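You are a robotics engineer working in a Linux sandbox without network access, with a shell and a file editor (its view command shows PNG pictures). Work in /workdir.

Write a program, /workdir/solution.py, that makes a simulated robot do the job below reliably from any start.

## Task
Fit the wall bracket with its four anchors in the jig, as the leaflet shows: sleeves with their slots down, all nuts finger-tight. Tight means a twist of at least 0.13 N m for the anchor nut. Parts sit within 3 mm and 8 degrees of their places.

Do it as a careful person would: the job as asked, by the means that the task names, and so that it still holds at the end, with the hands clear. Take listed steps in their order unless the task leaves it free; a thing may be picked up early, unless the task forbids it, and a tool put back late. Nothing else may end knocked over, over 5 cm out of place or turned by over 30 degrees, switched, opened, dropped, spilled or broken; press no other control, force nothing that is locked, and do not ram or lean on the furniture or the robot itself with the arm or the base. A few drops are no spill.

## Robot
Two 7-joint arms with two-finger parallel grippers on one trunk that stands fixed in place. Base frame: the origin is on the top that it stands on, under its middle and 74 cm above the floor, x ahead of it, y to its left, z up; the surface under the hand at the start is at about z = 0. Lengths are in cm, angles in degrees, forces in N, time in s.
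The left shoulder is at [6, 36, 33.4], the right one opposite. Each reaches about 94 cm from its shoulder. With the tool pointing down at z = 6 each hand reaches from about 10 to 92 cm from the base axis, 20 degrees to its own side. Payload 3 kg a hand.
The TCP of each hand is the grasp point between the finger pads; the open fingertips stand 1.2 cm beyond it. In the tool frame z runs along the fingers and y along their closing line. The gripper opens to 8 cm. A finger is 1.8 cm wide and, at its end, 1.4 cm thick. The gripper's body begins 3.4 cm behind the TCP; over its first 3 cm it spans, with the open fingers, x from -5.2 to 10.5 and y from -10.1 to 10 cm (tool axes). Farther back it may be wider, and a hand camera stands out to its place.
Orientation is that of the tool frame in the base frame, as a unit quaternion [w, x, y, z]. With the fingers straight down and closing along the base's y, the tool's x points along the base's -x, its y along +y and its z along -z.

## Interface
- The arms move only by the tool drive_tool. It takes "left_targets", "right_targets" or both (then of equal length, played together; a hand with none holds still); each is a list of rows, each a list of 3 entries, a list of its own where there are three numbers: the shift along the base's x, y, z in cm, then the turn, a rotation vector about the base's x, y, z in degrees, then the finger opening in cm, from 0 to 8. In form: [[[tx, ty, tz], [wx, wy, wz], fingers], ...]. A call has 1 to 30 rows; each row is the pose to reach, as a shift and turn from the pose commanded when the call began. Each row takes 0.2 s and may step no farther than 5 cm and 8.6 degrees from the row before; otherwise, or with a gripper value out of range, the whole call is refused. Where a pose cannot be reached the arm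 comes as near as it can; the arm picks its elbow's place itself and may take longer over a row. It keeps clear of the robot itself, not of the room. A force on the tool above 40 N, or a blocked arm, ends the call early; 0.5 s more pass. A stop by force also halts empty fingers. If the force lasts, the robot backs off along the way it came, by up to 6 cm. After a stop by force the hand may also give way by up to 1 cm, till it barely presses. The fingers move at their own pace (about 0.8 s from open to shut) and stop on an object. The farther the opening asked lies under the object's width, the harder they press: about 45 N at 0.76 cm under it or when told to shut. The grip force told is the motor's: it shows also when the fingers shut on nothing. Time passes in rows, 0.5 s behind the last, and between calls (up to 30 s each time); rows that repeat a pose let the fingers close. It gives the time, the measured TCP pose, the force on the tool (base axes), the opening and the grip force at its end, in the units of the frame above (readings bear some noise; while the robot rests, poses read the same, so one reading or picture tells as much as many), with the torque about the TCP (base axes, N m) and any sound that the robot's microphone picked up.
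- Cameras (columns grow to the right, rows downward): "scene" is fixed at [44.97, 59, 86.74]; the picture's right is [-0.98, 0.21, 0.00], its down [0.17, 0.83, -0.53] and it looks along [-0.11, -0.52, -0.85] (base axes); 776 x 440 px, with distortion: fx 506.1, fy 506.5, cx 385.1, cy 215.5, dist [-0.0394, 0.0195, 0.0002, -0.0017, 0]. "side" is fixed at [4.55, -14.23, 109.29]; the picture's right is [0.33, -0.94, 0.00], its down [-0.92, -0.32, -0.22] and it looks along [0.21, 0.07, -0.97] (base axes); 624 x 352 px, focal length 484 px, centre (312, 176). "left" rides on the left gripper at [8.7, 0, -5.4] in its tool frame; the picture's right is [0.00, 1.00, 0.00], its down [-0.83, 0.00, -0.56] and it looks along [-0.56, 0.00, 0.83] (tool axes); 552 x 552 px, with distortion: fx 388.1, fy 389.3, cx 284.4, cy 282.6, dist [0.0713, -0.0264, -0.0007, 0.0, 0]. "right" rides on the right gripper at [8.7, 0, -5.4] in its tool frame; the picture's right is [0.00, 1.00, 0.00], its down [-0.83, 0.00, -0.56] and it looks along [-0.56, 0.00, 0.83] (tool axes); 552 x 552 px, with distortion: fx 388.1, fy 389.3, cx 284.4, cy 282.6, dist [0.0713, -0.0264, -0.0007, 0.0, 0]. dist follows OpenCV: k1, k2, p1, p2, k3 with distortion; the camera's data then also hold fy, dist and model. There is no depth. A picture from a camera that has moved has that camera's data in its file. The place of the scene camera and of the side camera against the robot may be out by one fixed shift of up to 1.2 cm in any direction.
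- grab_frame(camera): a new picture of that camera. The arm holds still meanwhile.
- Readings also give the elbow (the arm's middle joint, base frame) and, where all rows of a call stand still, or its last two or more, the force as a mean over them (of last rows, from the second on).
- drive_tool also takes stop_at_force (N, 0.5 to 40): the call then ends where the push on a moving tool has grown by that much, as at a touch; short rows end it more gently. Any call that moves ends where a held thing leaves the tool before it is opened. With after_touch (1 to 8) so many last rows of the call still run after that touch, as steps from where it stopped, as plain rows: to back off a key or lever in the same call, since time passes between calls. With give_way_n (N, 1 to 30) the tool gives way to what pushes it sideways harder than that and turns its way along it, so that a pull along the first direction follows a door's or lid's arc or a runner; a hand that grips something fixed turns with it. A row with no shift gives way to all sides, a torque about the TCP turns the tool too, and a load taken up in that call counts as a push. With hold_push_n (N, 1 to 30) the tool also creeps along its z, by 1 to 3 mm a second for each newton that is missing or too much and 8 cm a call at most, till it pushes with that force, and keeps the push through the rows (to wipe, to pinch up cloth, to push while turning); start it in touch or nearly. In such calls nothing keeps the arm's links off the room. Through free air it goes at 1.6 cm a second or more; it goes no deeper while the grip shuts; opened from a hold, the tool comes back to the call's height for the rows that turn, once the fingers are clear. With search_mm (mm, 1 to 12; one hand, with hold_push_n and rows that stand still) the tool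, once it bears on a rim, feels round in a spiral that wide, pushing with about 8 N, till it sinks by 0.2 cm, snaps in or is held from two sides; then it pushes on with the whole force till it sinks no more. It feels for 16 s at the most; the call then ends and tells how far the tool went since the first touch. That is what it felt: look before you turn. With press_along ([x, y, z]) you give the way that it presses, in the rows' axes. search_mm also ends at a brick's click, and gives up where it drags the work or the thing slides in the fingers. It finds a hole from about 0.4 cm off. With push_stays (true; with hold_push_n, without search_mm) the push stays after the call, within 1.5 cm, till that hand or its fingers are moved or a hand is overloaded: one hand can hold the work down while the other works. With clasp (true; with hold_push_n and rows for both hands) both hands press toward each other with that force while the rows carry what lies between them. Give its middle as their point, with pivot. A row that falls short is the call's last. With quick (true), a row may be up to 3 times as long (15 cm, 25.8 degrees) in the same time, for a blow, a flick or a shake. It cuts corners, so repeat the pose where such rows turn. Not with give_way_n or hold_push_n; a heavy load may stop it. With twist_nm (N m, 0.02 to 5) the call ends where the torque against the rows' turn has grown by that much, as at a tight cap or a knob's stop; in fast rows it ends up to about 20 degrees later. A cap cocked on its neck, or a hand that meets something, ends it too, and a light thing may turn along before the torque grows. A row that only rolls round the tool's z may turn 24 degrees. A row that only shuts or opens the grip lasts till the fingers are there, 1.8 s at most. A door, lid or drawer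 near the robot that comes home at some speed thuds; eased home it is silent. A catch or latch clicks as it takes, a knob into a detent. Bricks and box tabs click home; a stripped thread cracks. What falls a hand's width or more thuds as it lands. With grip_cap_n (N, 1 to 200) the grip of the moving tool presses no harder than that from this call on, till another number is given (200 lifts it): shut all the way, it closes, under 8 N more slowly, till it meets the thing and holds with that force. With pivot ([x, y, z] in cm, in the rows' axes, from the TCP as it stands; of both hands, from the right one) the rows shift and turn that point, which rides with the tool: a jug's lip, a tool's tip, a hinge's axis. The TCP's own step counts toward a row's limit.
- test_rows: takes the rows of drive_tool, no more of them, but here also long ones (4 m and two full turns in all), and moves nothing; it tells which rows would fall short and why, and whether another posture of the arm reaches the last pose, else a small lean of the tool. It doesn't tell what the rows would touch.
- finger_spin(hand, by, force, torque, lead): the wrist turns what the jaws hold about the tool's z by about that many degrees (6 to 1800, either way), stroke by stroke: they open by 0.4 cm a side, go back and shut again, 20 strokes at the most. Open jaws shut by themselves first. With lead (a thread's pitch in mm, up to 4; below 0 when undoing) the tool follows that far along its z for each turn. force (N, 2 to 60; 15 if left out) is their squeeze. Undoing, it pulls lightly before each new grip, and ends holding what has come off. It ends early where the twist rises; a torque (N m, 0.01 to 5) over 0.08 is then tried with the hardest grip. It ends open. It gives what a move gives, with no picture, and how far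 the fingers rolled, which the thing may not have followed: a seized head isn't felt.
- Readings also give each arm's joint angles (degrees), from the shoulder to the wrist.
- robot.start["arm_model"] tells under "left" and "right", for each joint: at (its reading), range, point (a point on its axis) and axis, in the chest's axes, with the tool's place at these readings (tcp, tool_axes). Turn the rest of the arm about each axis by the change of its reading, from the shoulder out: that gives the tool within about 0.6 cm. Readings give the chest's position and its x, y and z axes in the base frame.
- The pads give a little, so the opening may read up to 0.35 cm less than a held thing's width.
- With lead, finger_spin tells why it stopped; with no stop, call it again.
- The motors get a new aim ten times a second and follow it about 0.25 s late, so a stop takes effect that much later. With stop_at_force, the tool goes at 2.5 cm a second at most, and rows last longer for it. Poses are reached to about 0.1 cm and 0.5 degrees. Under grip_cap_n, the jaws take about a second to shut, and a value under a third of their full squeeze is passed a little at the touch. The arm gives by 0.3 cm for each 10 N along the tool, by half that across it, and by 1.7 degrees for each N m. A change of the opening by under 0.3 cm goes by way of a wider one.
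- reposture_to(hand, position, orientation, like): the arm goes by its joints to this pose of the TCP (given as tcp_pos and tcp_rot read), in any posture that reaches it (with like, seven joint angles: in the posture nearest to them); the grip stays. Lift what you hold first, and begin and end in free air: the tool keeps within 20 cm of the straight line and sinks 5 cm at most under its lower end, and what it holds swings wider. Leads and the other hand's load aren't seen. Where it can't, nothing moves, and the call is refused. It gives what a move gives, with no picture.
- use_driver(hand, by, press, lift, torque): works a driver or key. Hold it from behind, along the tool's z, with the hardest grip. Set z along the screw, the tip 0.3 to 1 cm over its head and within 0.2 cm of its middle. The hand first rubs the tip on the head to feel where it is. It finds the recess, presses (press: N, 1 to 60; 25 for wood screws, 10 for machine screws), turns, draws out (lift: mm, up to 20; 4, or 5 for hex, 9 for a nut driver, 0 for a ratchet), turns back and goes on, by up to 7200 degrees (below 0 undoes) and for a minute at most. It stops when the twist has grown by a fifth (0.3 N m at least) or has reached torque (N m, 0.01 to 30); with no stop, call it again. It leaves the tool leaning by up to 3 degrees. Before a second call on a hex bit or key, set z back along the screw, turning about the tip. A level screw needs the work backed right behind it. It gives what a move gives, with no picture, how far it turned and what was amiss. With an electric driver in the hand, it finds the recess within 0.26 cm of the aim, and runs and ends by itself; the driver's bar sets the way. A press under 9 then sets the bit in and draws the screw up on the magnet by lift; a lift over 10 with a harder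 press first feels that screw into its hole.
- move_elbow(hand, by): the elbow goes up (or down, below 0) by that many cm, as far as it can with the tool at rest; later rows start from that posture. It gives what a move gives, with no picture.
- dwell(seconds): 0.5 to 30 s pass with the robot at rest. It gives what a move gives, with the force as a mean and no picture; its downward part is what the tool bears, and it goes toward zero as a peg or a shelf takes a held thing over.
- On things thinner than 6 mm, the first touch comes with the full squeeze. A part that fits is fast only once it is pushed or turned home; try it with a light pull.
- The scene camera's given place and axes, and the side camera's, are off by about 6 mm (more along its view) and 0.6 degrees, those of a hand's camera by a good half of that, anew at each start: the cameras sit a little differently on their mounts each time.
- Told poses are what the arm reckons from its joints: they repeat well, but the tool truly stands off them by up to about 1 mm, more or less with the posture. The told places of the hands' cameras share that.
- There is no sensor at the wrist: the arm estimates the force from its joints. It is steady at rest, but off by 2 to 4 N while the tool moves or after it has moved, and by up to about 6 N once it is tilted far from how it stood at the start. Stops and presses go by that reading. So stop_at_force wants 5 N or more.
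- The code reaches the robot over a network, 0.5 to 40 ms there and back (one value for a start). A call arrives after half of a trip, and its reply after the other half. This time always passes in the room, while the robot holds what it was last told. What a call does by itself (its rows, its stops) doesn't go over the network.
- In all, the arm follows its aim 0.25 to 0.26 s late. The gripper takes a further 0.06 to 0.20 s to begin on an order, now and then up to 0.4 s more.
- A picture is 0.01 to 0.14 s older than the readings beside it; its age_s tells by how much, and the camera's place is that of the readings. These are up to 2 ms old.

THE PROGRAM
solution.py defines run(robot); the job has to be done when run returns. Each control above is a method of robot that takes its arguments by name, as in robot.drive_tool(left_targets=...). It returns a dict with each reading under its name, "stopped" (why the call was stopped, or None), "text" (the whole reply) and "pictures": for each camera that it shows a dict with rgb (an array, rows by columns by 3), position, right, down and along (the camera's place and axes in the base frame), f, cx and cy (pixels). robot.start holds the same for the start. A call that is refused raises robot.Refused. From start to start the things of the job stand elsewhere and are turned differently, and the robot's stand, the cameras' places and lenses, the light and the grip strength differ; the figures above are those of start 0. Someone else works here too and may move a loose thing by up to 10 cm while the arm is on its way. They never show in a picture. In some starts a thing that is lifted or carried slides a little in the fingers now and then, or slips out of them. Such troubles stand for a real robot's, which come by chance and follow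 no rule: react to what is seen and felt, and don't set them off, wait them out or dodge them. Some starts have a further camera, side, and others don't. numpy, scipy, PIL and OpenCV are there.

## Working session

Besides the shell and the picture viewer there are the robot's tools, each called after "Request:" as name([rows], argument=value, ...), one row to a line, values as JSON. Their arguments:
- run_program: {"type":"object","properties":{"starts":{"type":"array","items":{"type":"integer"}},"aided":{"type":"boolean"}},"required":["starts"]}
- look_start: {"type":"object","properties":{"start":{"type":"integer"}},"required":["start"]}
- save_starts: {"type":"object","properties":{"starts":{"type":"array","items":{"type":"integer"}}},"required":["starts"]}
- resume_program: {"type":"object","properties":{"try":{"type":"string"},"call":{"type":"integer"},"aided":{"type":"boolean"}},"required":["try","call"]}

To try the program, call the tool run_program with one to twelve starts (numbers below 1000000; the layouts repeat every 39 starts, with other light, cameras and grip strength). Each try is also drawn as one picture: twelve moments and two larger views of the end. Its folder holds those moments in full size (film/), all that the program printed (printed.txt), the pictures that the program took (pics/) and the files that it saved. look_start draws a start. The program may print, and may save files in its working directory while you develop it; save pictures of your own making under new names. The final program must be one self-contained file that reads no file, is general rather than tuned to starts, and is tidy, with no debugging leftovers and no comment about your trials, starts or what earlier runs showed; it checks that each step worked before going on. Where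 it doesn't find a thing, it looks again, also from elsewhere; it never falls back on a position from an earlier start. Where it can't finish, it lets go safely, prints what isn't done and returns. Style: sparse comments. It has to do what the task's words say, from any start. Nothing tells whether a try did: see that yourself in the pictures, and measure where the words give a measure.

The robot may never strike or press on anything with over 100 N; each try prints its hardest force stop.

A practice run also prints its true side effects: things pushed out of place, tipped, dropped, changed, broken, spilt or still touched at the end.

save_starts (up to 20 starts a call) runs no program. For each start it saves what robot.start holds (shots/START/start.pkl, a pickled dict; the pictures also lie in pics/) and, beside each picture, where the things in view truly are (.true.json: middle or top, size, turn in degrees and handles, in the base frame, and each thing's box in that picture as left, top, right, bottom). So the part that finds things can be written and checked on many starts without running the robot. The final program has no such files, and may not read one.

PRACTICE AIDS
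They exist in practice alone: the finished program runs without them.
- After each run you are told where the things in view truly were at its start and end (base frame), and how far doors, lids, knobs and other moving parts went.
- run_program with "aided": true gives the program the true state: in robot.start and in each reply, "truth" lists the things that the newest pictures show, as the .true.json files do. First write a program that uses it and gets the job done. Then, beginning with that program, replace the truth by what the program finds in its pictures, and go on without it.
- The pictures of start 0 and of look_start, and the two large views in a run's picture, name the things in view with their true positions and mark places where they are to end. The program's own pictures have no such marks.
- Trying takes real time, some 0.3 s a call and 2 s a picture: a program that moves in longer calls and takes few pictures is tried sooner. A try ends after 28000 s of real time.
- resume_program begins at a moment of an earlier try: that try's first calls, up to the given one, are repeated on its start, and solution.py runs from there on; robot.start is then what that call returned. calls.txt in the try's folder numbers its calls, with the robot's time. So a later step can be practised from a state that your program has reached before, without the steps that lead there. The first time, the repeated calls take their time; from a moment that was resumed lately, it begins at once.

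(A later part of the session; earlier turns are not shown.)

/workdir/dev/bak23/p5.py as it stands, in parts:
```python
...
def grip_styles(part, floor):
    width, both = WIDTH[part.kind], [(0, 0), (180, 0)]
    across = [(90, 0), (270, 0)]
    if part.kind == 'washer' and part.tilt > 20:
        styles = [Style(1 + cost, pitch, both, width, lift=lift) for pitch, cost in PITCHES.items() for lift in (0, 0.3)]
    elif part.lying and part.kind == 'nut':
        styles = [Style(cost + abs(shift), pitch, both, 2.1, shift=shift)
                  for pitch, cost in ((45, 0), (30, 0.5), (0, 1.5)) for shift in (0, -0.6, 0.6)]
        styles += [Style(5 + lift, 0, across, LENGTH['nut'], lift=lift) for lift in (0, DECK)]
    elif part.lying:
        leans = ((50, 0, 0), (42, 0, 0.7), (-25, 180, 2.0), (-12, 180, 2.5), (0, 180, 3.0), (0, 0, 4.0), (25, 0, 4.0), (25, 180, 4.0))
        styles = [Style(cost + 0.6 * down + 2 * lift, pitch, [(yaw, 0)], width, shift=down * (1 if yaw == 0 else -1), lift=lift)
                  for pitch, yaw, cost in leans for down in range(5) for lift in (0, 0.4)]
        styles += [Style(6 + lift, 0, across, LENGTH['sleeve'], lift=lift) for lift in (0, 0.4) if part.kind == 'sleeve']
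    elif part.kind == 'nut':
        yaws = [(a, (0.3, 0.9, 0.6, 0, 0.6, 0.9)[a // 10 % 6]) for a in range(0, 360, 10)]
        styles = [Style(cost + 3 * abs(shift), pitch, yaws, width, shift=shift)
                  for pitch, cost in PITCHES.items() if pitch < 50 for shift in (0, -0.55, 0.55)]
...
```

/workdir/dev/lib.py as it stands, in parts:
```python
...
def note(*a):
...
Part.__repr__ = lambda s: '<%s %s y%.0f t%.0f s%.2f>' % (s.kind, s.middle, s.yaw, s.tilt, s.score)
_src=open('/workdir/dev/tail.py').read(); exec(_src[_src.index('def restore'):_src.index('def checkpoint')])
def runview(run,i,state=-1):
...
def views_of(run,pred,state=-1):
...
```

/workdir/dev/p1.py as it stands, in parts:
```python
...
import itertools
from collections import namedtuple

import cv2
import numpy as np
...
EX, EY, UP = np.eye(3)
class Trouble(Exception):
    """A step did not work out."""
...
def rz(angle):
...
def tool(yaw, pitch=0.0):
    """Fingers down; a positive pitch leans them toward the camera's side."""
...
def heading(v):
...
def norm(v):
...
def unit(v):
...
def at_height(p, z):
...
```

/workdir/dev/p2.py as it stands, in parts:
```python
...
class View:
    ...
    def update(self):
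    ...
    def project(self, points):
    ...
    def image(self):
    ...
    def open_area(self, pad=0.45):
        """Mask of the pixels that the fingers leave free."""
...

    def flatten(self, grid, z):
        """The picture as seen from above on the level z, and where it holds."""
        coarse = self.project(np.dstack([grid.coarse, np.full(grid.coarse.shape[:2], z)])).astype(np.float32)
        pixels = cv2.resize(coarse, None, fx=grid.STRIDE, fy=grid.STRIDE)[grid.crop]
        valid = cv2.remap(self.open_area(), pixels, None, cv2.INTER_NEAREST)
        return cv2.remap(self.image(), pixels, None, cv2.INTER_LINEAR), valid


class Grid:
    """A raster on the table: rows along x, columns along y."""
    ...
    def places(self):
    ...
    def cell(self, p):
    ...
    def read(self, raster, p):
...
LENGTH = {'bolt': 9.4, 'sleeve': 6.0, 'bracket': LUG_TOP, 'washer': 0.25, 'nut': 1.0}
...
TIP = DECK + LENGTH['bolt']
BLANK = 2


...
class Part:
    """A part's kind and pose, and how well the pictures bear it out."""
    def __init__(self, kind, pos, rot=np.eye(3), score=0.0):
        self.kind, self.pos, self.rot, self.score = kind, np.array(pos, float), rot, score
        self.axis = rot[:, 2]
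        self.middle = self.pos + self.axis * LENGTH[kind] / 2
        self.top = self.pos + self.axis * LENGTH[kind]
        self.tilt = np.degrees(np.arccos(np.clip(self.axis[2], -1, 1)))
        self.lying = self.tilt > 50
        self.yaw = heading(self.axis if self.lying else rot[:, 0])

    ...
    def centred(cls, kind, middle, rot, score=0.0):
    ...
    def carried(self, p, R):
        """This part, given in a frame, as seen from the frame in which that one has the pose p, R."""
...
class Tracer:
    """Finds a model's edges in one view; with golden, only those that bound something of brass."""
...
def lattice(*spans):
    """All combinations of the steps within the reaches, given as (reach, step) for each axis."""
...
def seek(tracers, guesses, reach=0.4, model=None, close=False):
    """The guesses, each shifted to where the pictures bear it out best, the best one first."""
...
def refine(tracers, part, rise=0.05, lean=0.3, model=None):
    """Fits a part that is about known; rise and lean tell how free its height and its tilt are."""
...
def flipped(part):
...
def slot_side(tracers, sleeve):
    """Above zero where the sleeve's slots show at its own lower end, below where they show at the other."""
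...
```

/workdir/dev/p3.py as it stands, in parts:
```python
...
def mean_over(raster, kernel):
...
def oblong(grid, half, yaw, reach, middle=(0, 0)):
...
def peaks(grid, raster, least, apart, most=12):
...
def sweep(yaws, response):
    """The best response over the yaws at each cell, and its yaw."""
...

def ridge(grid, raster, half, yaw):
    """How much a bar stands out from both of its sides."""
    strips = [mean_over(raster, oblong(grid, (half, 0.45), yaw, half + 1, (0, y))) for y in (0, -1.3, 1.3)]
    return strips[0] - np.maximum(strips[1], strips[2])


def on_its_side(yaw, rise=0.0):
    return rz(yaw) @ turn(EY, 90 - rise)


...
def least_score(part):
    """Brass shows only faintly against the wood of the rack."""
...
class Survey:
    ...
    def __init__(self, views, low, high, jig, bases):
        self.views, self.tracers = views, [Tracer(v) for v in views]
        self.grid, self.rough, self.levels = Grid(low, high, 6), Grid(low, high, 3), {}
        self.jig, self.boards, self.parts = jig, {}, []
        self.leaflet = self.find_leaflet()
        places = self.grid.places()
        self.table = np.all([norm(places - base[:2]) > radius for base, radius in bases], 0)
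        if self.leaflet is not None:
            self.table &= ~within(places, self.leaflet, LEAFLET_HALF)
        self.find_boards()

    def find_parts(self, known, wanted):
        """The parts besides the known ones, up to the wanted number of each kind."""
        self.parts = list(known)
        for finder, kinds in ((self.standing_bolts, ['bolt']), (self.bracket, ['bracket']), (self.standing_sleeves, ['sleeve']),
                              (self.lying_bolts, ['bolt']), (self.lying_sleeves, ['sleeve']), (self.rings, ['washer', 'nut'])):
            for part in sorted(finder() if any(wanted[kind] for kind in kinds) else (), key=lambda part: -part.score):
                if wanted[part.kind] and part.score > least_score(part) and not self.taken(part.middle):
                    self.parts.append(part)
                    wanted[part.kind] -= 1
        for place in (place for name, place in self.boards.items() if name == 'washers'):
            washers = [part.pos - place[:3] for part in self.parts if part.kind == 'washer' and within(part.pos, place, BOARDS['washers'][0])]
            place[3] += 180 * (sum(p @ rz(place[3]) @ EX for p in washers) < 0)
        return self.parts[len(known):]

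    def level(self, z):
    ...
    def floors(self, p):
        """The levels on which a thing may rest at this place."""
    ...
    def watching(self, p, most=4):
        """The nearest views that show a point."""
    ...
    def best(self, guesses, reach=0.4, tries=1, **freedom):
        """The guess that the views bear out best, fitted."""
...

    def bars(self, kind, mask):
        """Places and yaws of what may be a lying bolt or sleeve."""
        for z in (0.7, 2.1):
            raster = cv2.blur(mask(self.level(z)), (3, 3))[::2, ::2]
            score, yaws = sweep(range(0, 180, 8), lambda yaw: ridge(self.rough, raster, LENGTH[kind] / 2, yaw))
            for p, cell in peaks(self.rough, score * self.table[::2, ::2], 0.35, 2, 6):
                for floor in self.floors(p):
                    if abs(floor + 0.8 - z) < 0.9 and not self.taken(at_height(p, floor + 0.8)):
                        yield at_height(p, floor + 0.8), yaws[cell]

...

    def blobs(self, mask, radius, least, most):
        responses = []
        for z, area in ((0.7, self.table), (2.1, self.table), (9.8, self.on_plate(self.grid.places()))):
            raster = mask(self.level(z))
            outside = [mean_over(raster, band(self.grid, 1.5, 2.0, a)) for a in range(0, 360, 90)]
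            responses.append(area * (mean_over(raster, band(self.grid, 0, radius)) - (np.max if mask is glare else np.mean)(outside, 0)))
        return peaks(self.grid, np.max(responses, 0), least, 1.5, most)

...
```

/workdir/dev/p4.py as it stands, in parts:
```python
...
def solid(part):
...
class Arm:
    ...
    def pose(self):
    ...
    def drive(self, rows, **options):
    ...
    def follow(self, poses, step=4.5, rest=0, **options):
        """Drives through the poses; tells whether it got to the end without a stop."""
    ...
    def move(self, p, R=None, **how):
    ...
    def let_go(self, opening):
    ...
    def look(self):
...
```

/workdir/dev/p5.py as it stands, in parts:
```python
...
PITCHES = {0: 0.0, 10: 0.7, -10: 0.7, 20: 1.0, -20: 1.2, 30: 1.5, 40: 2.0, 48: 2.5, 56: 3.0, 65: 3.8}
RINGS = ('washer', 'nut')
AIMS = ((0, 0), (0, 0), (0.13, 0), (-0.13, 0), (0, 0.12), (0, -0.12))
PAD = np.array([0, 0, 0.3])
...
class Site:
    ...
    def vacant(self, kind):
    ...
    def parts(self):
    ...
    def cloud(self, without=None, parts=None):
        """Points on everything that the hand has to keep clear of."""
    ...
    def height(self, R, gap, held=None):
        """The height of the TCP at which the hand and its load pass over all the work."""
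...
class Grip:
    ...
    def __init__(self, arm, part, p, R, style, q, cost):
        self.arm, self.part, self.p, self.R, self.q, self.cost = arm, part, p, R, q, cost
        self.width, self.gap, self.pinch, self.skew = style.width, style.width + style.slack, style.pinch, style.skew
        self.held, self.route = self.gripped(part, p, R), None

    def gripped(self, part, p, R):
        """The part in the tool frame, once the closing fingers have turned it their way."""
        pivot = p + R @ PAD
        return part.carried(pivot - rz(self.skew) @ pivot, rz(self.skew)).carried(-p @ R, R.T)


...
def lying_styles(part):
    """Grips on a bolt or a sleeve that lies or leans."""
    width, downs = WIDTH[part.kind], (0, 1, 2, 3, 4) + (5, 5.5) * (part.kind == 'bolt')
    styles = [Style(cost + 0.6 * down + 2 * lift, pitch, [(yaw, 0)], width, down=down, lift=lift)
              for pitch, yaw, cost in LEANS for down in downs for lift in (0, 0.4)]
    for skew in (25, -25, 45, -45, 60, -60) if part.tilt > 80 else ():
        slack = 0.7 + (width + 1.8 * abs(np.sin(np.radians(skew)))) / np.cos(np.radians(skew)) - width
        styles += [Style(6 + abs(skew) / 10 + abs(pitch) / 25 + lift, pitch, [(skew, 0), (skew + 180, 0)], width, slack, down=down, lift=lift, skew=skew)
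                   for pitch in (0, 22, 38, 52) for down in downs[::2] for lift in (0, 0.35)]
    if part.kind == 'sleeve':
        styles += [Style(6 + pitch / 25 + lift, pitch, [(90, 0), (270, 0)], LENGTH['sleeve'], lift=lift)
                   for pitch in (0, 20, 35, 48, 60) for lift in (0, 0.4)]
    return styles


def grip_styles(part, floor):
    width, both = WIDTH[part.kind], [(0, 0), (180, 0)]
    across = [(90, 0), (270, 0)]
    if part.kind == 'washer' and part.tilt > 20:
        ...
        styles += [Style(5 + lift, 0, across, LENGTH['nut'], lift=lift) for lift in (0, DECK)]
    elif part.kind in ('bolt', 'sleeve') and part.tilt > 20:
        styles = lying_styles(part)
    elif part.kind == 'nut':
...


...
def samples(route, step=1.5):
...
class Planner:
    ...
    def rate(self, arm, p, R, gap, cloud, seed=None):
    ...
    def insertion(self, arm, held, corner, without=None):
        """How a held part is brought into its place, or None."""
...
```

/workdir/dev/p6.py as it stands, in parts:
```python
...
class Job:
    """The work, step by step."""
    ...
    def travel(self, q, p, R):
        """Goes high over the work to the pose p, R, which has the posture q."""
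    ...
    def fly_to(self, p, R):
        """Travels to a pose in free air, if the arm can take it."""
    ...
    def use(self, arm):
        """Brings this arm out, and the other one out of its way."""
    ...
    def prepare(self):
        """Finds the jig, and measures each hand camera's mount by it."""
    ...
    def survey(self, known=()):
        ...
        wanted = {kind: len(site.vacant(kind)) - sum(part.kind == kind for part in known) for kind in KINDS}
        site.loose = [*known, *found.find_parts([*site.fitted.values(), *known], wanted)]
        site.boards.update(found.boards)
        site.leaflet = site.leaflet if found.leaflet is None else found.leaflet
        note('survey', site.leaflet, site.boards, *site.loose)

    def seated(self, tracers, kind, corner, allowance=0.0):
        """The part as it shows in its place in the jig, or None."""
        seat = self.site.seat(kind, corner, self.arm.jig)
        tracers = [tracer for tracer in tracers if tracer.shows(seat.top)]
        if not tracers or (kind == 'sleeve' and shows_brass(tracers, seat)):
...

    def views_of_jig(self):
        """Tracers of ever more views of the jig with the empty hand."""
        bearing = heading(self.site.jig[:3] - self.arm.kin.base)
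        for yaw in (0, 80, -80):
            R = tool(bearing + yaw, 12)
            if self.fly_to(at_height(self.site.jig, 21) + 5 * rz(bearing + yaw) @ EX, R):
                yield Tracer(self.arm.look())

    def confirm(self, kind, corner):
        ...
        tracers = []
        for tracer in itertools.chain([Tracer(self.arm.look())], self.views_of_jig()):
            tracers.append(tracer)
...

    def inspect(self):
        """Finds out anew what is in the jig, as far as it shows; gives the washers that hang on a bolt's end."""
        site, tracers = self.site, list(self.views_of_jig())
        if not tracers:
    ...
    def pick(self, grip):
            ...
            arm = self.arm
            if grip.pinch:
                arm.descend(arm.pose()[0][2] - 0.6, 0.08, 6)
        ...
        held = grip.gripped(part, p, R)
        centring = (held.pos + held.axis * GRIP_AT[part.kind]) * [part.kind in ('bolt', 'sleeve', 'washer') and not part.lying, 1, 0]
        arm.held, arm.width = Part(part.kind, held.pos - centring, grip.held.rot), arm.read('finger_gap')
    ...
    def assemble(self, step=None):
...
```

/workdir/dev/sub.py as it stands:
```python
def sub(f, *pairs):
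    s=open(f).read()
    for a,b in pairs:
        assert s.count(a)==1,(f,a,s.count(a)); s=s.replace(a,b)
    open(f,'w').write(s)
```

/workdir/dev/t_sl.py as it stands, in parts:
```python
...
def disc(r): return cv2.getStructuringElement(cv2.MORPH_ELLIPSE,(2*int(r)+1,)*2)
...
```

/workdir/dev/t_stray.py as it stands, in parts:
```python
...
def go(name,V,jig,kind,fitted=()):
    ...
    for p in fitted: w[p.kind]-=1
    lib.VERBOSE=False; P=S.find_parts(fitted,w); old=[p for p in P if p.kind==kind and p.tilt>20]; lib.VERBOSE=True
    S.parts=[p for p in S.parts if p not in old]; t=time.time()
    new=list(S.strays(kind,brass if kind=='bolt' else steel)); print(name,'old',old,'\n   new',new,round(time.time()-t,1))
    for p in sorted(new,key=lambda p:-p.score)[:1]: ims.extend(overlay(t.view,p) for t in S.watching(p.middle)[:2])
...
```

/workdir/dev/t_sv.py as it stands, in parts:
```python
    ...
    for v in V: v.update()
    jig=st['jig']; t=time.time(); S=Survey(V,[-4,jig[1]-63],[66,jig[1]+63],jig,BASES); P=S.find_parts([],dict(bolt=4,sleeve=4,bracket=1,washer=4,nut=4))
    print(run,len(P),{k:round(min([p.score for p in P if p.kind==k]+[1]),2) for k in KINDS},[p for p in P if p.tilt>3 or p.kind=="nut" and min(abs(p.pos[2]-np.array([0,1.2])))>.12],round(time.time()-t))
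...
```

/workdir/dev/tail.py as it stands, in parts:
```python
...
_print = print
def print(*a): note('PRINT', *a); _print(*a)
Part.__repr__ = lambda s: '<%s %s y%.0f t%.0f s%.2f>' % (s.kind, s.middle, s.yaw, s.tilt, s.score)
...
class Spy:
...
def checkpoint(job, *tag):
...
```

View /workdir/dev/v.png

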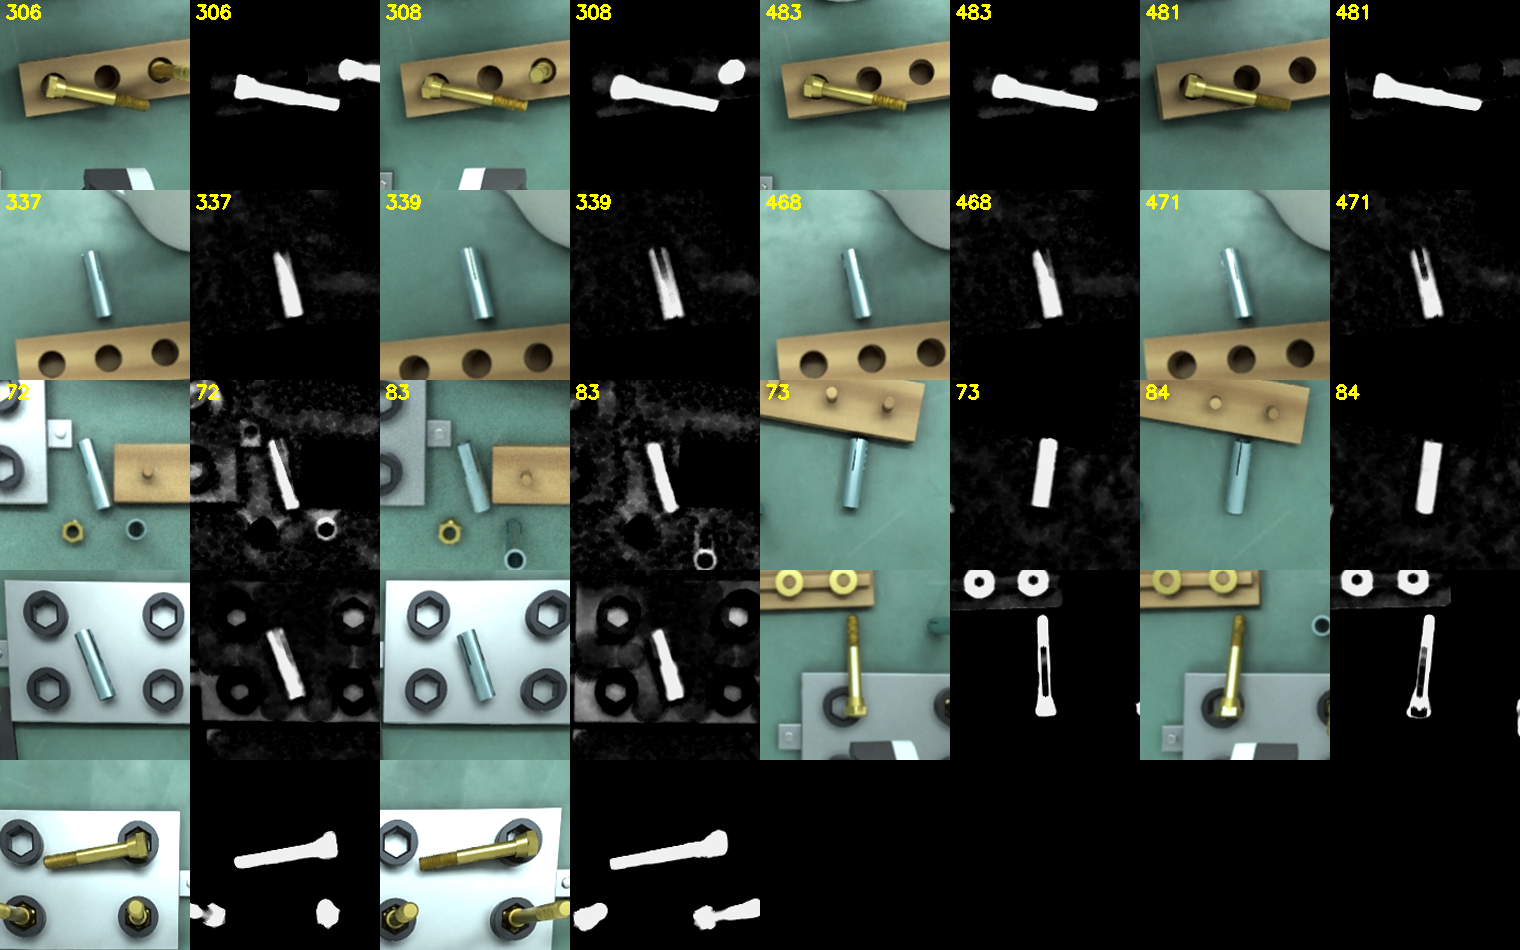

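```bash
cd /workdir/dev; python3 - <<'E'
from sub import sub
s=open('p3.py').read()
a=s.index("    def bars(self"); b=s.index("    def blobs(self")
s=s[:a]+'''    def stack(self, kind, tracers, grid, heights):
        """For each height, how much the views agree on something slender of the kind's colour, besides the known parts."""
        total, count = np.zeros((2, len(heights), *grid.shape), np.float32)
        for view in (tracer.view for tracer in tracers):
            free = view.open_area()
            for part in self.parts:
                cv2.fillConvexPoly(free, cv2.convexHull(view.project(solid(part)).astype(np.int32)), 0)
            free = cv2.erode(free, disc(2))
            raster = np.dstack([slender(view, brass if kind == 'bolt' else steel) * free, free])
            for k, z in enumerate(heights):
                flat = cv2.remap(raster, view.pixels(grid, z), None, cv2.INTER_LINEAR)
                total[k] += flat[..., 0]
                count[k] += flat[..., 1]
        return total / np.maximum(count, 1.4)

    def stray(self, kind, p):
        """The bolt or sleeve that lies or leans near this point, at whatever height."""
        grid, heights, half = Grid(p[:2] - 10, p[:2] + 10, 4), np.arange(0, 11, 0.5), LENGTH[kind] / 2
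        stack = self.stack(kind, self.watching(p, 6), grid, heights)
        along, weights = np.r_[np.linspace(0.4 - half, half - 0.4, 9), -half - 0.5, half + 0.5], np.r_[[1 / 9] * 9, -0.2, -0.2]

        def agreement(middles, R):
            points = middles + along[:, None, None] * R[:, 2]
            cells = [points[..., 2] * 2, *np.moveaxis(grid.cell(points), -1, 0)]
            return weights @ map_coordinates(stack, cells, order=1, mode='nearest') * (points[0, :, 2] > 0.4)

        middles, guesses = lattice((3, 0.3), (3, 0.3), (2.45, 0.35)) + at_height(p, 3.1), []
        middles = middles[np.argsort(-map_coordinates(stack, [middles[:, 2] * 2, *grid.cell(middles).T], order=1))[:900]]
        for R in (on_its_side(yaw, slope) for slope in range(0, 70, 8) for yaw in range(0, 360 if slope else 180, 6)):
            scores = agreement(middles, R)
            guesses.append(Part.centred(kind, middles[scores.argmax()], R, scores.max() - 0.05 * R[2, 2]))
        guesses = sorted(guesses, key=lambda part: -part.score)[:4]
        note('   stray', p, *guesses[:2])
        if guesses[0].score < 0.55:
            return Part(kind, p)
        tracers = self.watching(p)
        guesses = seek(tracers, guesses + [flipped(guess) for guess in guesses], 0.4)
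        fits = [refine(tracers, refine(tracers, guess, 0.4, 5), 0.3, 4) for guess in guesses]
        part = max(fits, key=lambda part: part.score + 0.5 * agreement(part.middle[None], part.rot)[0])
        for floor in self.floors(part.middle):
            level = self.best([Part.centred(kind, at_height(part.middle, floor + 0.8), on_its_side(part.yaw, -2.4 * (kind == 'bolt')))], rise=0.1, lean=1)
            part = level if level.score > part.score - 0.03 and abs(level.middle[2] - part.middle[2]) < 0.7 else part
        return flipped(part) if kind == 'sleeve' and slot_side(tracers, part) < 0 else part

    def strays(self, kind):
        stack = self.stack(kind, self.tracers, self.rough, (0.8, 2.2, 3.8, 5.2))
        bars = np.max([sweep(range(0, 180, 10), lambda yaw: mean_over(layer, oblong(self.rough, (2.6, 0.4), yaw, 3)))[0] for layer in stack], 0)
        return [self.stray(kind, at_height(p, 2)) for p, _ in peaks(self.rough, bars * self.table[::2, ::2], 0.45, 4, 6)]

    def lying_bolts(self):
        return self.strays('bolt')

    def lying_sleeves(self):
        return self.strays('sleeve')

    def relocate(self, part, tracers):
        """A bolt or sleeve that was found lying, fitted anew with the help of closer views."""
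        self.tracers += tracers
        self.parts.remove(part)
        self.parts.append(self.stray(part.kind, part.middle))
        return self.parts[-1]

'''+s[b:]
a=s.index("def ridge("); b=s.index("def on_its_side")
s=s[:a]+'''def disc(radius):
    return cv2.getStructuringElement(cv2.MORPH_ELLIPSE, (2 * int(radius) + 1,) * 2)


def slender(view, mask):
    """How much each pixel stands out as part of a narrow thing of the mask's colour."""
    scale = view.focal[0] * abs(view.axes[2, 2]) / (view.pos[2] - 2)
    raster = cv2.morphologyEx(mask(cv2.GaussianBlur(view.image(), (0, 0), 0.08 * scale)), cv2.MORPH_CLOSE, disc(0.45 * scale))
    return np.clip(cv2.morphologyEx(raster, cv2.MORPH_TOPHAT, disc(1.4 * scale)) / 0.6, 0, 1)


'''+s[b:]
open('p3.py','w').write(s)
sub('p3.py',("        self.table = np.all([norm(places - base[:2]) > radius for base, radius in bases], 0)","        self.table = np.all([norm(places - base[:2]) > radius for base, radius in bases], 0) & (places[..., 0] < 63)"))
sub('p2.py',("""    def flatten(self, grid, z):
        \"\"\"The picture as seen from above on the level z, and where it holds.\"\"\"
        coarse = self.project(np.dstack([grid.coarse, np.full(grid.coarse.shape[:2], z)])).astype(np.float32)
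        pixels = cv2.resize(coarse, None, fx=grid.STRIDE, fy=grid.STRIDE)[grid.crop]
""","""    def pixels(self, grid, z):
        coarse = self.project(np.dstack([grid.coarse, np.full(grid.coarse.shape[:2], z)])).astype(np.float32)
        return cv2.resize(coarse, None, fx=grid.STRIDE, fy=grid.STRIDE)[grid.crop]

    def flatten(self, grid, z):
        \"\"\"The picture as seen from above on the level z, and where it holds.\"\"\"
        pixels = self.pixels(grid, z)
"""))
sub('t_stray.py',("new=list(S.strays(kind,brass if kind=='bolt' else steel))","S.parts=[p for p in S.parts if p.kind not in RINGS]; new=S.strays(kind)"))
E
python3 t_stray.py
```

```text
   stray [23.  37.7  2. ] <bolt [23.3 38.   3.8] y78 t90 s0.96> <bolt [23.  38.   3.8] y72 t90 s0.95>
   stray [20.   49.37  2.  ] <bolt [20.   49.07  5.55] y-108 t26 s0.56> <bolt [20.   49.07  4.5 ] y-114 t26 s0.54>
   stray [16.67  6.7   2.  ] <bolt [15.47  6.7   4.5 ] y-54 t26 s0.58> <bolt [16.67  7.    4.5 ] y-90 t26 s0.58>
   stray [15.33  2.37  2.  ] <bolt [16.83  1.77  5.2 ] y-108 t26 s0.58> <bolt [16.23  1.77  4.85] y-42 t26 s0.57>
   stray [17.67 -5.63  2.  ] <bolt [16.47 -2.93  4.5 ] y-42 t26 s0.58> <bolt [16.77 -6.23  5.2 ] y54 t26 s0.55>
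023_start393 3 old [] 
   new [<bolt [22.97 38.19  3.85] y78 t89 s0.48>, <bolt [20.08 48.94  5.52] y-101 t22 s0.30>, <bolt [16.44  6.59  4.43] y-89 t27 s0.38>, <bolt [16.78  3.43  4.26] y-82 t146 s0.30>, <bolt [16.29 -6.25  5.18] y55 t26 s0.34>] 6.9
   stray [23.  37.7  2. ] <bolt [23.3 38.   3.8] y78 t90 s0.96> <bolt [23.  38.3  4.5] y72 t90 s0.96>
   stray [16.33  5.37  2.  ] <bolt [17.23  2.67  4.15] y48 t34 s0.58> <bolt [17.53  2.97  4.5 ] y66 t26 s0.57>
   stray [17.67 -5.63  2.  ] <bolt [18.27 -6.53  5.2 ] y78 t26 s0.59> <bolt [18.27 -6.53  5.2 ] y84 t26 s0.55>
023_start393 6 old [] 
   new [<bolt [22.99 38.23  3.87] y78 t90 s0.54>, <bolt [17.54  2.71  4.71] y-120 t153 s0.32>, <bolt [18.17 -6.8   5.13] y72 t24 s0.35>] 4.1
   stray [16.33 26.38  2.  ] <sleeve [16.33 26.08  1.35] y-168 t82 s0.92> <sleeve [16.33 26.08  1.35] y12 t90 s0.92>
   stray [ 35.33 -27.62   2.  ] <sleeve [ 35.33 -27.92   2.4 ] y114 t42 s0.66> <sleeve [ 35.33 -27.92   2.75] y120 t34 s0.65>
023_start397 1 old [<sleeve [16.23 26.34  0.93] y10 t91 s0.52>] 
   new [<sleeve [16.23 26.34  0.93] y10 t91 s0.52>, <sleeve [ 34.97 -28.25   2.18] y112 t42 s0.13>] 2.5
   stray [16.33 26.38  2.  ] <sleeve [16.33 26.08  1.35] y18 t90 s0.86> <sleeve [16.33 26.38  1.  ] y-156 t82 s0.85>
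   stray [ 35.33 -27.96   2.  ] <sleeve [ 35.33 -28.26   2.75] y36 t34 s0.63> <sleeve [ 35.33 -28.26   2.75] y30 t34 s0.63>
023_start397 4 old [<sleeve [16.29 25.85  0.94] y16 t96 s0.50>] 
   new [<sleeve [16.29 25.85  0.94] y16 t96 s0.50>, <sleeve [ 35.76 -28.18   2.83] y27 t38 s0.13>] 2.6
   stray [35.67 30.96  2.  ] <sleeve [35.67 30.96  1.35] y18 t90 s0.97> <sleeve [35.67 30.96  1.35] y18 t82 s0.95>
023_start394 0 old [<sleeve [35.64 31.11  0.83] y20 t91 s0.50>] 
   new [<sleeve [35.64 31.11  0.83] y20 t91 s0.50>] 2.4
   stray [37.33 41.71  2.  ] <sleeve [37.33 41.71  1.  ] y0 t90 s0.98> <sleeve [37.33 41.71  1.35] y174 t90 s0.98>
   stray [50.67 -6.29  2.  ] <sleeve [50.37 -5.99  1.  ] y78 t90 s0.80> <sleeve [50.37 -6.89  2.05] y-108 t82 s0.80>
023_start400 0 old [<sleeve [37.12 41.93  1.44] y-6 t92 s0.44>] 
   new [<sleeve [37.12 41.93  1.44] y-6 t92 s0.44>, <sleeve [51.18 -7.54  0.77] y109 t90 s0.21>] 2.7
   stray [ 33.33 -12.65   2.  ] <sleeve [ 33.03 -12.65   2.75] y24 t90 s0.98> <sleeve [ 33.03 -12.95   2.75] y18 t90 s0.98>
   stray [ 50.   -23.32   2.  ] <sleeve [ 50.   -22.72   0.65] y78 t90 s0.71> <sleeve [ 50.   -23.02   1.  ] y-102 t82 s0.70>
   stray [-4.   -4.32  2.  ] <sleeve [-4.6  -4.02  2.4 ] y-18 t42 s0.69> <sleeve [-4.6  -4.02  2.4 ] y-12 t42 s0.69>
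   stray [ 6.33 47.68  2.  ] <sleeve [ 5.43 46.78  2.4 ] y-72 t42 s0.54> <sleeve [ 5.13 46.78  2.4 ] y-66 t42 s0.53>
018_start225 old [<sleeve [ 33.13 -12.78   1.97] y21 t89 s0.61>] 
   new [<sleeve [ 33.13 -12.78   1.97] y21 t89 s0.61>, <sleeve [ 49.96 -23.16   0.8 ] y95 t90 s0.24>, <sleeve [-4.85 -4.39  2.5 ] y-17 t42 s0.21>, <sleeve [ 6.33 47.68  5.  ] y0 t0 s0.00>] 4.1
   stray [26.67  9.01  2.  ] <bolt [25.17  9.01  1.7 ] y0 t82 s0.93> <bolt [24.87  9.01  1.7 ] y6 t74 s0.91>
   stray [18.33 -6.99  2.  ] <bolt [18.33 -5.49  3.8 ] y-90 t74 s0.60> <bolt [18.03 -5.79  5.2 ] y102 t34 s0.58>
020_start337 old [<bolt [24.96  8.87  1.98] y179 t108 s0.58>] 
   new [<bolt [24.96  8.87  1.98] y179 t108 s0.58>, <bolt [17.64 -5.65  1.97] y92 t90 s0.41>] 3.4
   stray [29.67 -8.63  2.  ] <bolt [ 29.97 -10.43   2.75] y96 t82 s0.98> <bolt [ 29.67 -10.43   2.75] y102 t82 s0.97>
   stray [ 25.   -39.96   2.  ] <bolt [ 24.4  -42.96   2.05] y114 t90 s0.52> <bolt [ 25.   -42.96   2.05] y78 t90 s0.51>
   stray [ 24.33 -33.63   2.  ] <bolt [ 24.33 -33.03   2.05] y102 t90 s0.49> <bolt [ 23.43 -33.03   2.05] y114 t90 s0.49>
020_start342 old [<bolt [ 29.94 -10.52   2.61] y-81 t96 s0.61>] 
   new [<bolt [ 29.94 -10.52   2.61] y-81 t96 s0.61>, <bolt [ 25.   -39.96   6.7 ] y0 t0 s0.00>, <bolt [ 24.33 -33.63   6.7 ] y0 t0 s0.00>] 3.8
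```

View /workdir/dev/v.png

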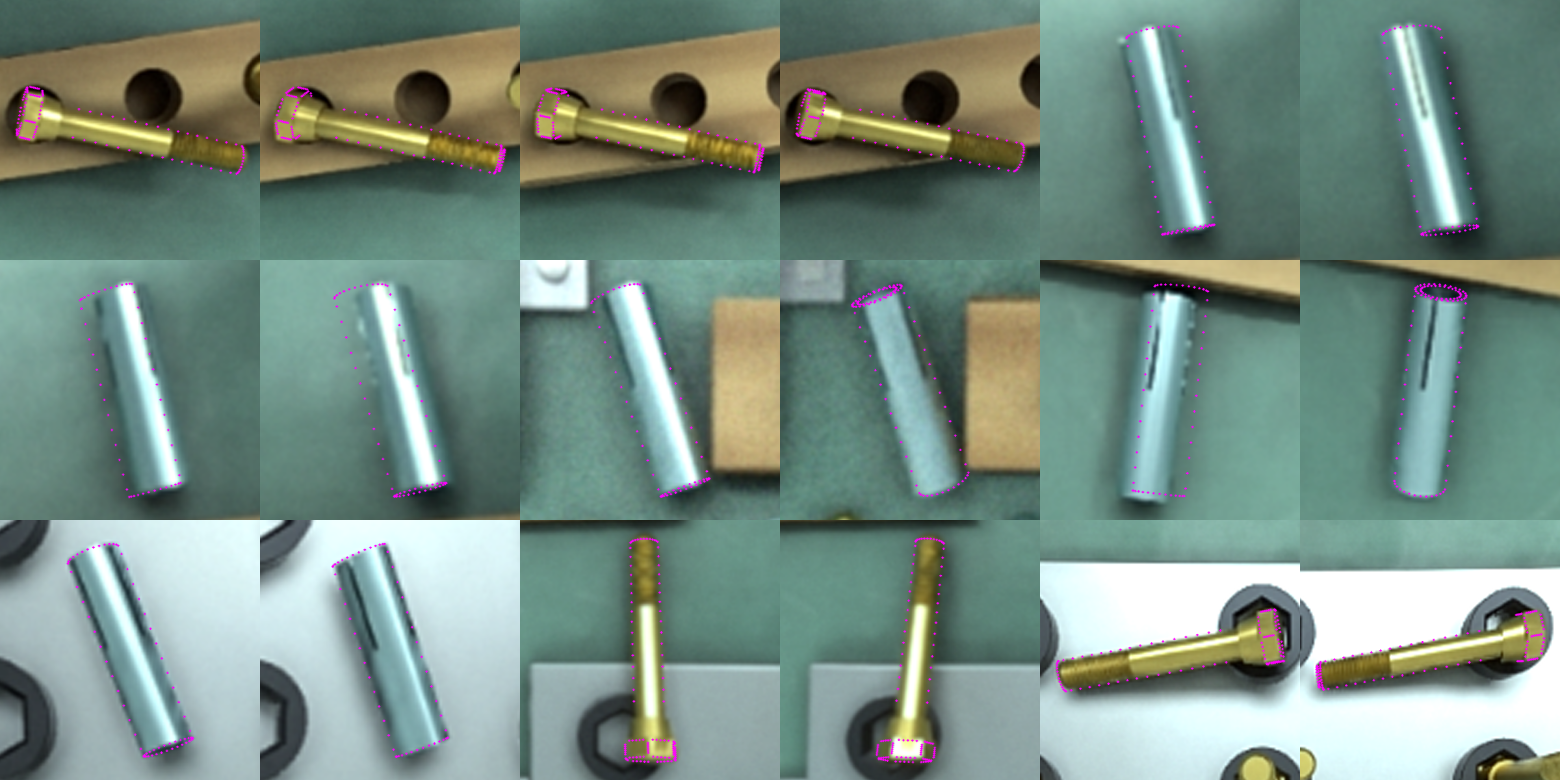

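```bash
cd /workdir/dev; python3 - <<'E'
from sub import sub
sub('p3.py',
("        if guesses[0].score < 0.55:\n","        agreed = guesses[0].score\n        if agreed < 0.66:\n"),
("        return flipped(part) if kind == 'sleeve' and slot_side(tracers, part) < 0 else part\n","        part.score += (agreed - 0.8) / 2\n        return flipped(part) if kind == 'sleeve' and slot_side(tracers, part) < 0 else part\n"),
("""    def lying_bolts(self):
        return self.strays('bolt')

    def lying_sleeves(self):
        return self.strays('sleeve')

""",""),
("(self.lying_bolts, ['bolt']), (self.lying_sleeves, ['sleeve']), (self.rings, ['washer', 'nut'])):","(lambda: self.strays('bolt'), ['bolt']), (lambda: self.strays('sleeve'), ['sleeve']),\n                              (self.rings, ['washer', 'nut'])):"),
("""        self.parts.append(self.stray(part.kind, part.middle))
        return self.parts[-1]
""","""        again = self.stray(part.kind, part.middle)
        self.parts += [again] * bool(again.score > least_score(again) - 0.05)
"""),
("""'''X'''""" if 0 else """        \"\"\"A bolt or sleeve that was found lying, fitted anew with the help of closer views.\"\"\"""","""        \"\"\"Fits a bolt or sleeve that was found lying anew, with the help of closer views.\"\"\""""),
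("""        return self.parts[len(known):]
""",""),
("""\"\"\"The parts besides the known ones, up to the wanted number of each kind.\"\"\"""","""\"\"\"Adds parts to the known ones, up to the wanted number of each kind.\"\"\""""))
sub('p2.py',("self.lying = self.tilt > 50","self.lying = self.tilt > (20 if kind in RODS else 50)"),
("BLANK = 2\n","RODS, RINGS = ('bolt', 'sleeve'), ('washer', 'nut')\nBLANK = 2\n"))
sub('p5.py',("RINGS = ('washer', 'nut')\n",""),
("elif part.kind in ('bolt', 'sleeve') and part.tilt > 20:","elif part.lying:"),
("width, down=down, lift=lift)\n              for pitch, yaw, cost","width, down=down, lift=lift, back=1.4 * lift)\n              for pitch, yaw, cost"),
("        self.width, self.gap, self.pinch, self.skew = style.width, style.width + style.slack, style.pinch, style.skew\n","        self.style, self.width, self.gap = style, style.width, style.width + style.slack\n"),
("""        pivot = p + R @ PAD
        return part.carried(pivot - rz(self.skew) @ pivot, rz(self.skew)).carried(-p @ R, R.T)
""","""        pivot, swing = p + R @ PAD, rz(self.style.skew)
        return part.carried(pivot - swing @ pivot, swing).carried(-p @ R, R.T)
"""))
sub('p6.py',
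("if grip.pinch:","if grip.style.pinch:"),
("[part.kind in ('bolt', 'sleeve', 'washer') and not part.lying, 1, 0]","[part.kind in (*RODS, 'washer') and not (part.lying or grip.style.shift), 1, 0]"),
("""        site.loose = [*known, *found.find_parts([*site.fitted.values(), *known], wanted)]
        site.boards.update(found.boards)
        site.leaflet = site.leaflet if found.leaflet is None else found.leaflet
""","""        found.find_parts([*site.fitted.values(), *known], wanted)
        site.boards.update(found.boards)
        site.leaflet = site.leaflet if found.leaflet is None else found.leaflet
        site.loose = found.parts[len(site.fitted):]
        for part in [part for part in site.loose if part.kind in RODS and part.lying]:
            found.relocate(part, self.views_around(part.middle))
            note('  relocated', part, found.parts[-1])
            site.loose = found.parts[len(site.fitted):]
"""),
("""    def views_of_jig(self):
        \"\"\"Tracers of ever more views of the jig with the empty hand.\"\"\"
        bearing = heading(self.site.jig[:3] - self.arm.kin.base)
        for yaw in (0, 80, -80):
            R = tool(bearing + yaw, 12)
            if self.fly_to(at_height(self.site.jig, 21) + 5 * rz(bearing + yaw) @ EX, R):
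                yield Tracer(self.arm.look())
""","""    def views_of(self, point, yaws=(0, 80, -80)):
        \"\"\"Tracers of ever more views of a point with the empty hand.\"\"\"
        for yaw in heading(point[:3] - self.arm.kin.base) + np.array(yaws):
            if self.fly_to(at_height(point, 21) + 5 * rz(yaw) @ EX, tool(yaw, 12)):
                yield Tracer(self.arm.look())

    def views_around(self, point):
        \"\"\"Tracers of up to three close views, by the arm that is out or else by the other.\"\"\"
        tracers = []
        for arm in (self.arm, self.arm.other):
            if len(tracers) < 2 and norm((point - arm.base)[:2]) < 78:
                self.use(arm)
                with suppress(Unreached):
                    tracers.extend(itertools.islice(self.views_of(point, (0, 80, -80, 140, -140, 40, -40)), 3 - len(tracers)))
        return tracers
"""),
("self.views_of_jig()):","self.views_of(self.site.jig)):"),("list(self.views_of_jig())","list(self.views_of(self.site.jig))"))
sub('p1.py',("from collections import namedtuple\n","from collections import namedtuple\nfrom contextlib import suppress\n"))
sub('t_sv.py',("P=S.find_parts([],dict(bolt=4,sleeve=4,bracket=1,washer=4,nut=4))","S.find_parts([],dict(bolt=4,sleeve=4,bracket=1,washer=4,nut=4)); P=S.parts"))
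sub('t_stray.py',("P=S.find_parts(fitted,w);","S.find_parts(fitted,w); P=S.parts;"))
E
cat > run_d.py <<'E'
CHANCE = dict(bolt=.5, sleeve=.5, bracket=.35, washer=.4, nut=.5)
def run(robot):
    global grip_styles
    rng = np.random.default_rng(int(robot.start['pictures']['left']['rgb'].sum()))
    job = _S['job'] = Job(Spy(robot)); site = job.site; dropped = set(); last = {}; fails = [0]
    plain = grip_styles
    def styles(part, floor):
        S = plain(part, floor)
        if not last.get('force'): return S
        if part.kind in RODS and part.lying: return [s._replace(cost=s.cost + 20 * (not (abs(s.skew) >= last['force'] or s.width > 5 and s.pitch >= last['force']))) for s in S]
        return [s._replace(cost=s.cost + 20 * (s.pinch and s.pitch < min(last['force'], 45) - 10)) for s in S]
    pick, install, survey, recover = job.pick, job.install, job.survey, job.recover
    def pick2(grip):
        last['grip'] = grip; note('  style', grip.style._replace(yaws=0)); return pick(grip)
    best = job.planner.best_grip
    def best2(parts, usable=lambda grip: True, scenery=None, limit=np.inf, square=False):
        global grip_styles
        grip_styles = styles if scenery is None and not job.planner.failed else plain
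        try: return best(parts, usable, scenery, limit, square)
        finally: grip_styles = plain
    job.planner.best_grip = best2
    def install2(corner):
        arm = job.arm; kind = arm.held.kind
        if (kind, corner) not in dropped and rng.uniform() < CHANCE[kind]:
            p, R = arm.pose(); route = last['grip'].route
            if rng.uniform() < .55:
                path = samples(route, .5); k = rng.integers(3, len(path)); how = 'lift'
                arm.follow([(x, R) for x in path[:k - 1:-2]] + [(path[k], R)], rest=1)
                job.way_out = route[1:]
            else:
                p1, R1, q = job.planner.insertion(arm, arm.held, corner); how = 'travel'
                p1 = at_height(p1, site.height(R1, arm.opening, arm.held)); job.travel(q, p1, R1)
                d = at_height(p - p1, 0); x = p1 + unit(d) * min(norm(d), rng.uniform(0, 16))
                if np.isfinite(job.planner.rate(arm, x[None], R1[None], 3, site.cloud())[1][0]): arm.move(x, R1, rest=1)
            dropped.add((kind, corner)); note('DROP', kind, corner, how, arm.held.carried(*arm.pose()))
            arm.let_go(arm.width + 1); arm.drive([(np.zeros(3), np.zeros(3))] * 5); fails[0] = 0; last['kind'] = kind
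            last['force'] = rng.choice([0, 0, 25, 45, 60]); job.planner.failed.clear()
            raise Trouble('let go')
        dropped.add((kind, corner)); install(corner); fails[0] = 0
        if kind == 'nut' and len(site.vacant('nut')) < 3: raise KeyError('enough')
    def recover2():
        fails[0] += 1
        if fails[0] > 4: raise KeyError('stuck')
        n = len(_S['pics']); recover(); seen = {}
        for pic in _S['pics'][n:]:
            for t in pic['truth'] or []:
                if t['name'].split()[-1] == last.get('kind'): seen[tuple(np.round(t['centre'], 0))] = t
        for t in seen.values():
            near = min(site.parts(), key=lambda p: norm(p.middle - t['centre']) + 2 * (p.kind != last['kind']))
            if near not in site.fitted.values() and (t['tilt'] > 3 or last['kind'] not in RODS and abs(t['centre'][2] - 2.12) > .1) or norm(near.middle - t['centre']) > .4:
                note('LANDED', last['kind'], t['centre'], 'y', t['yaw'], 't', t['tilt'], 'found', near, 'off %.2f' % norm(near.middle - t['centre']))
    job.pick, job.install, job.recover = pick2, install2, recover2
    try:
        job.prepare(); job.assemble()
    except KeyError as e: print('END', e, len(site.fitted))
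    except Exception:
        note(traceback.format_exc()); _print(traceback.format_exc()[-300:])
    checkpoint(job, 'end')
E
python3 - <<'E'
from sub import sub
sub('/workdir/dev/tail.py',("def print(*a): note('PRINT', *a); _print(*a)","def print(*a): note('PRINT', *a); 'let go' in str(a) or _print(*a)"))
E
grep -n "views_of_jig\|\.pinch\|find_parts" *.py | cut -c1-110 | head; R=1 G="ok\|FAIL\|Error\|MOCK\|Trying" ./mm.sh 4 10 7 29 | uniq -c; python3 t_sv.py 020_start331 018_start225 018_start256; ./mk.sh run_d.py
```

```text
mksites.py:5:    P=S.find_parts([],dict(bolt=4,sleeve=4,bracket=1,washer=4,nut=4))
p3.py:156:    def find_parts(self, known, wanted):
p6.py:229:        found.find_parts([*site.fitted.values(), *known], wanted)
p6.py:359:            if grip.style.pinch:
run_d.py:11:        return [s._replace(cost=s.cost + 20 * (s.pinch and s.pitch < min(last['force'], 45) - 10))
t_col.py:12:        if not any(b in p['by'] for b in ('confirm','inspect','views_of_jig')): continue
t_slot.py:12:        if not any(b in p['by'] for b in ('confirm','inspect','views_of_jig')) or ('bracket',0) i
t_stray.py:7:    lib.VERBOSE=False; S.find_parts(fitted,w); P=S.parts; old=[p for p in P if p.kind==kind and p
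t_sv.py:8:    jig=st['jig']; t=time.time(); S=Survey(V,[-4,jig[1]-63],[66,jig[1]+63],jig,BASES); S.find_parts(
ts.py:5:    P=S.find_parts(); good=[];bad=[]
      1 4 ok sim 824 calls 534 swings 62 cpu 14
      1 10 ok sim 786 calls 515 swings 47 cpu 8
      1 7 ok sim 758 calls 499 swings 47 cpu 8
      1 29 ok sim 814 calls 519 swings 67 cpu 18
020_start331 17 {'bolt': np.float64(0.65), 'sleeve': np.float64(0.67), 'bracket': np.float64(0.58), 'washer': np.float64(0.63), 'nut': np.float64(0.69)} [] 10
018_start225 17 {'bolt': np.float64(0.69), 'sleeve': np.float64(0.64), 'bracket': np.float64(0.55), 'washer': np.float64(0.64), 'nut': np.float64(0.73)} [] 11
018_start256 17 {'bolt': np.float64(0.35), 'sleeve': np.float64(0.63), 'bracket': np.float64(0.6), 'washer': np.float64(0.76), 'nut': np.float64(0.77)} [<nut [ 6.97 19.54  0.36] y35 t0 s0.81>] 9
```

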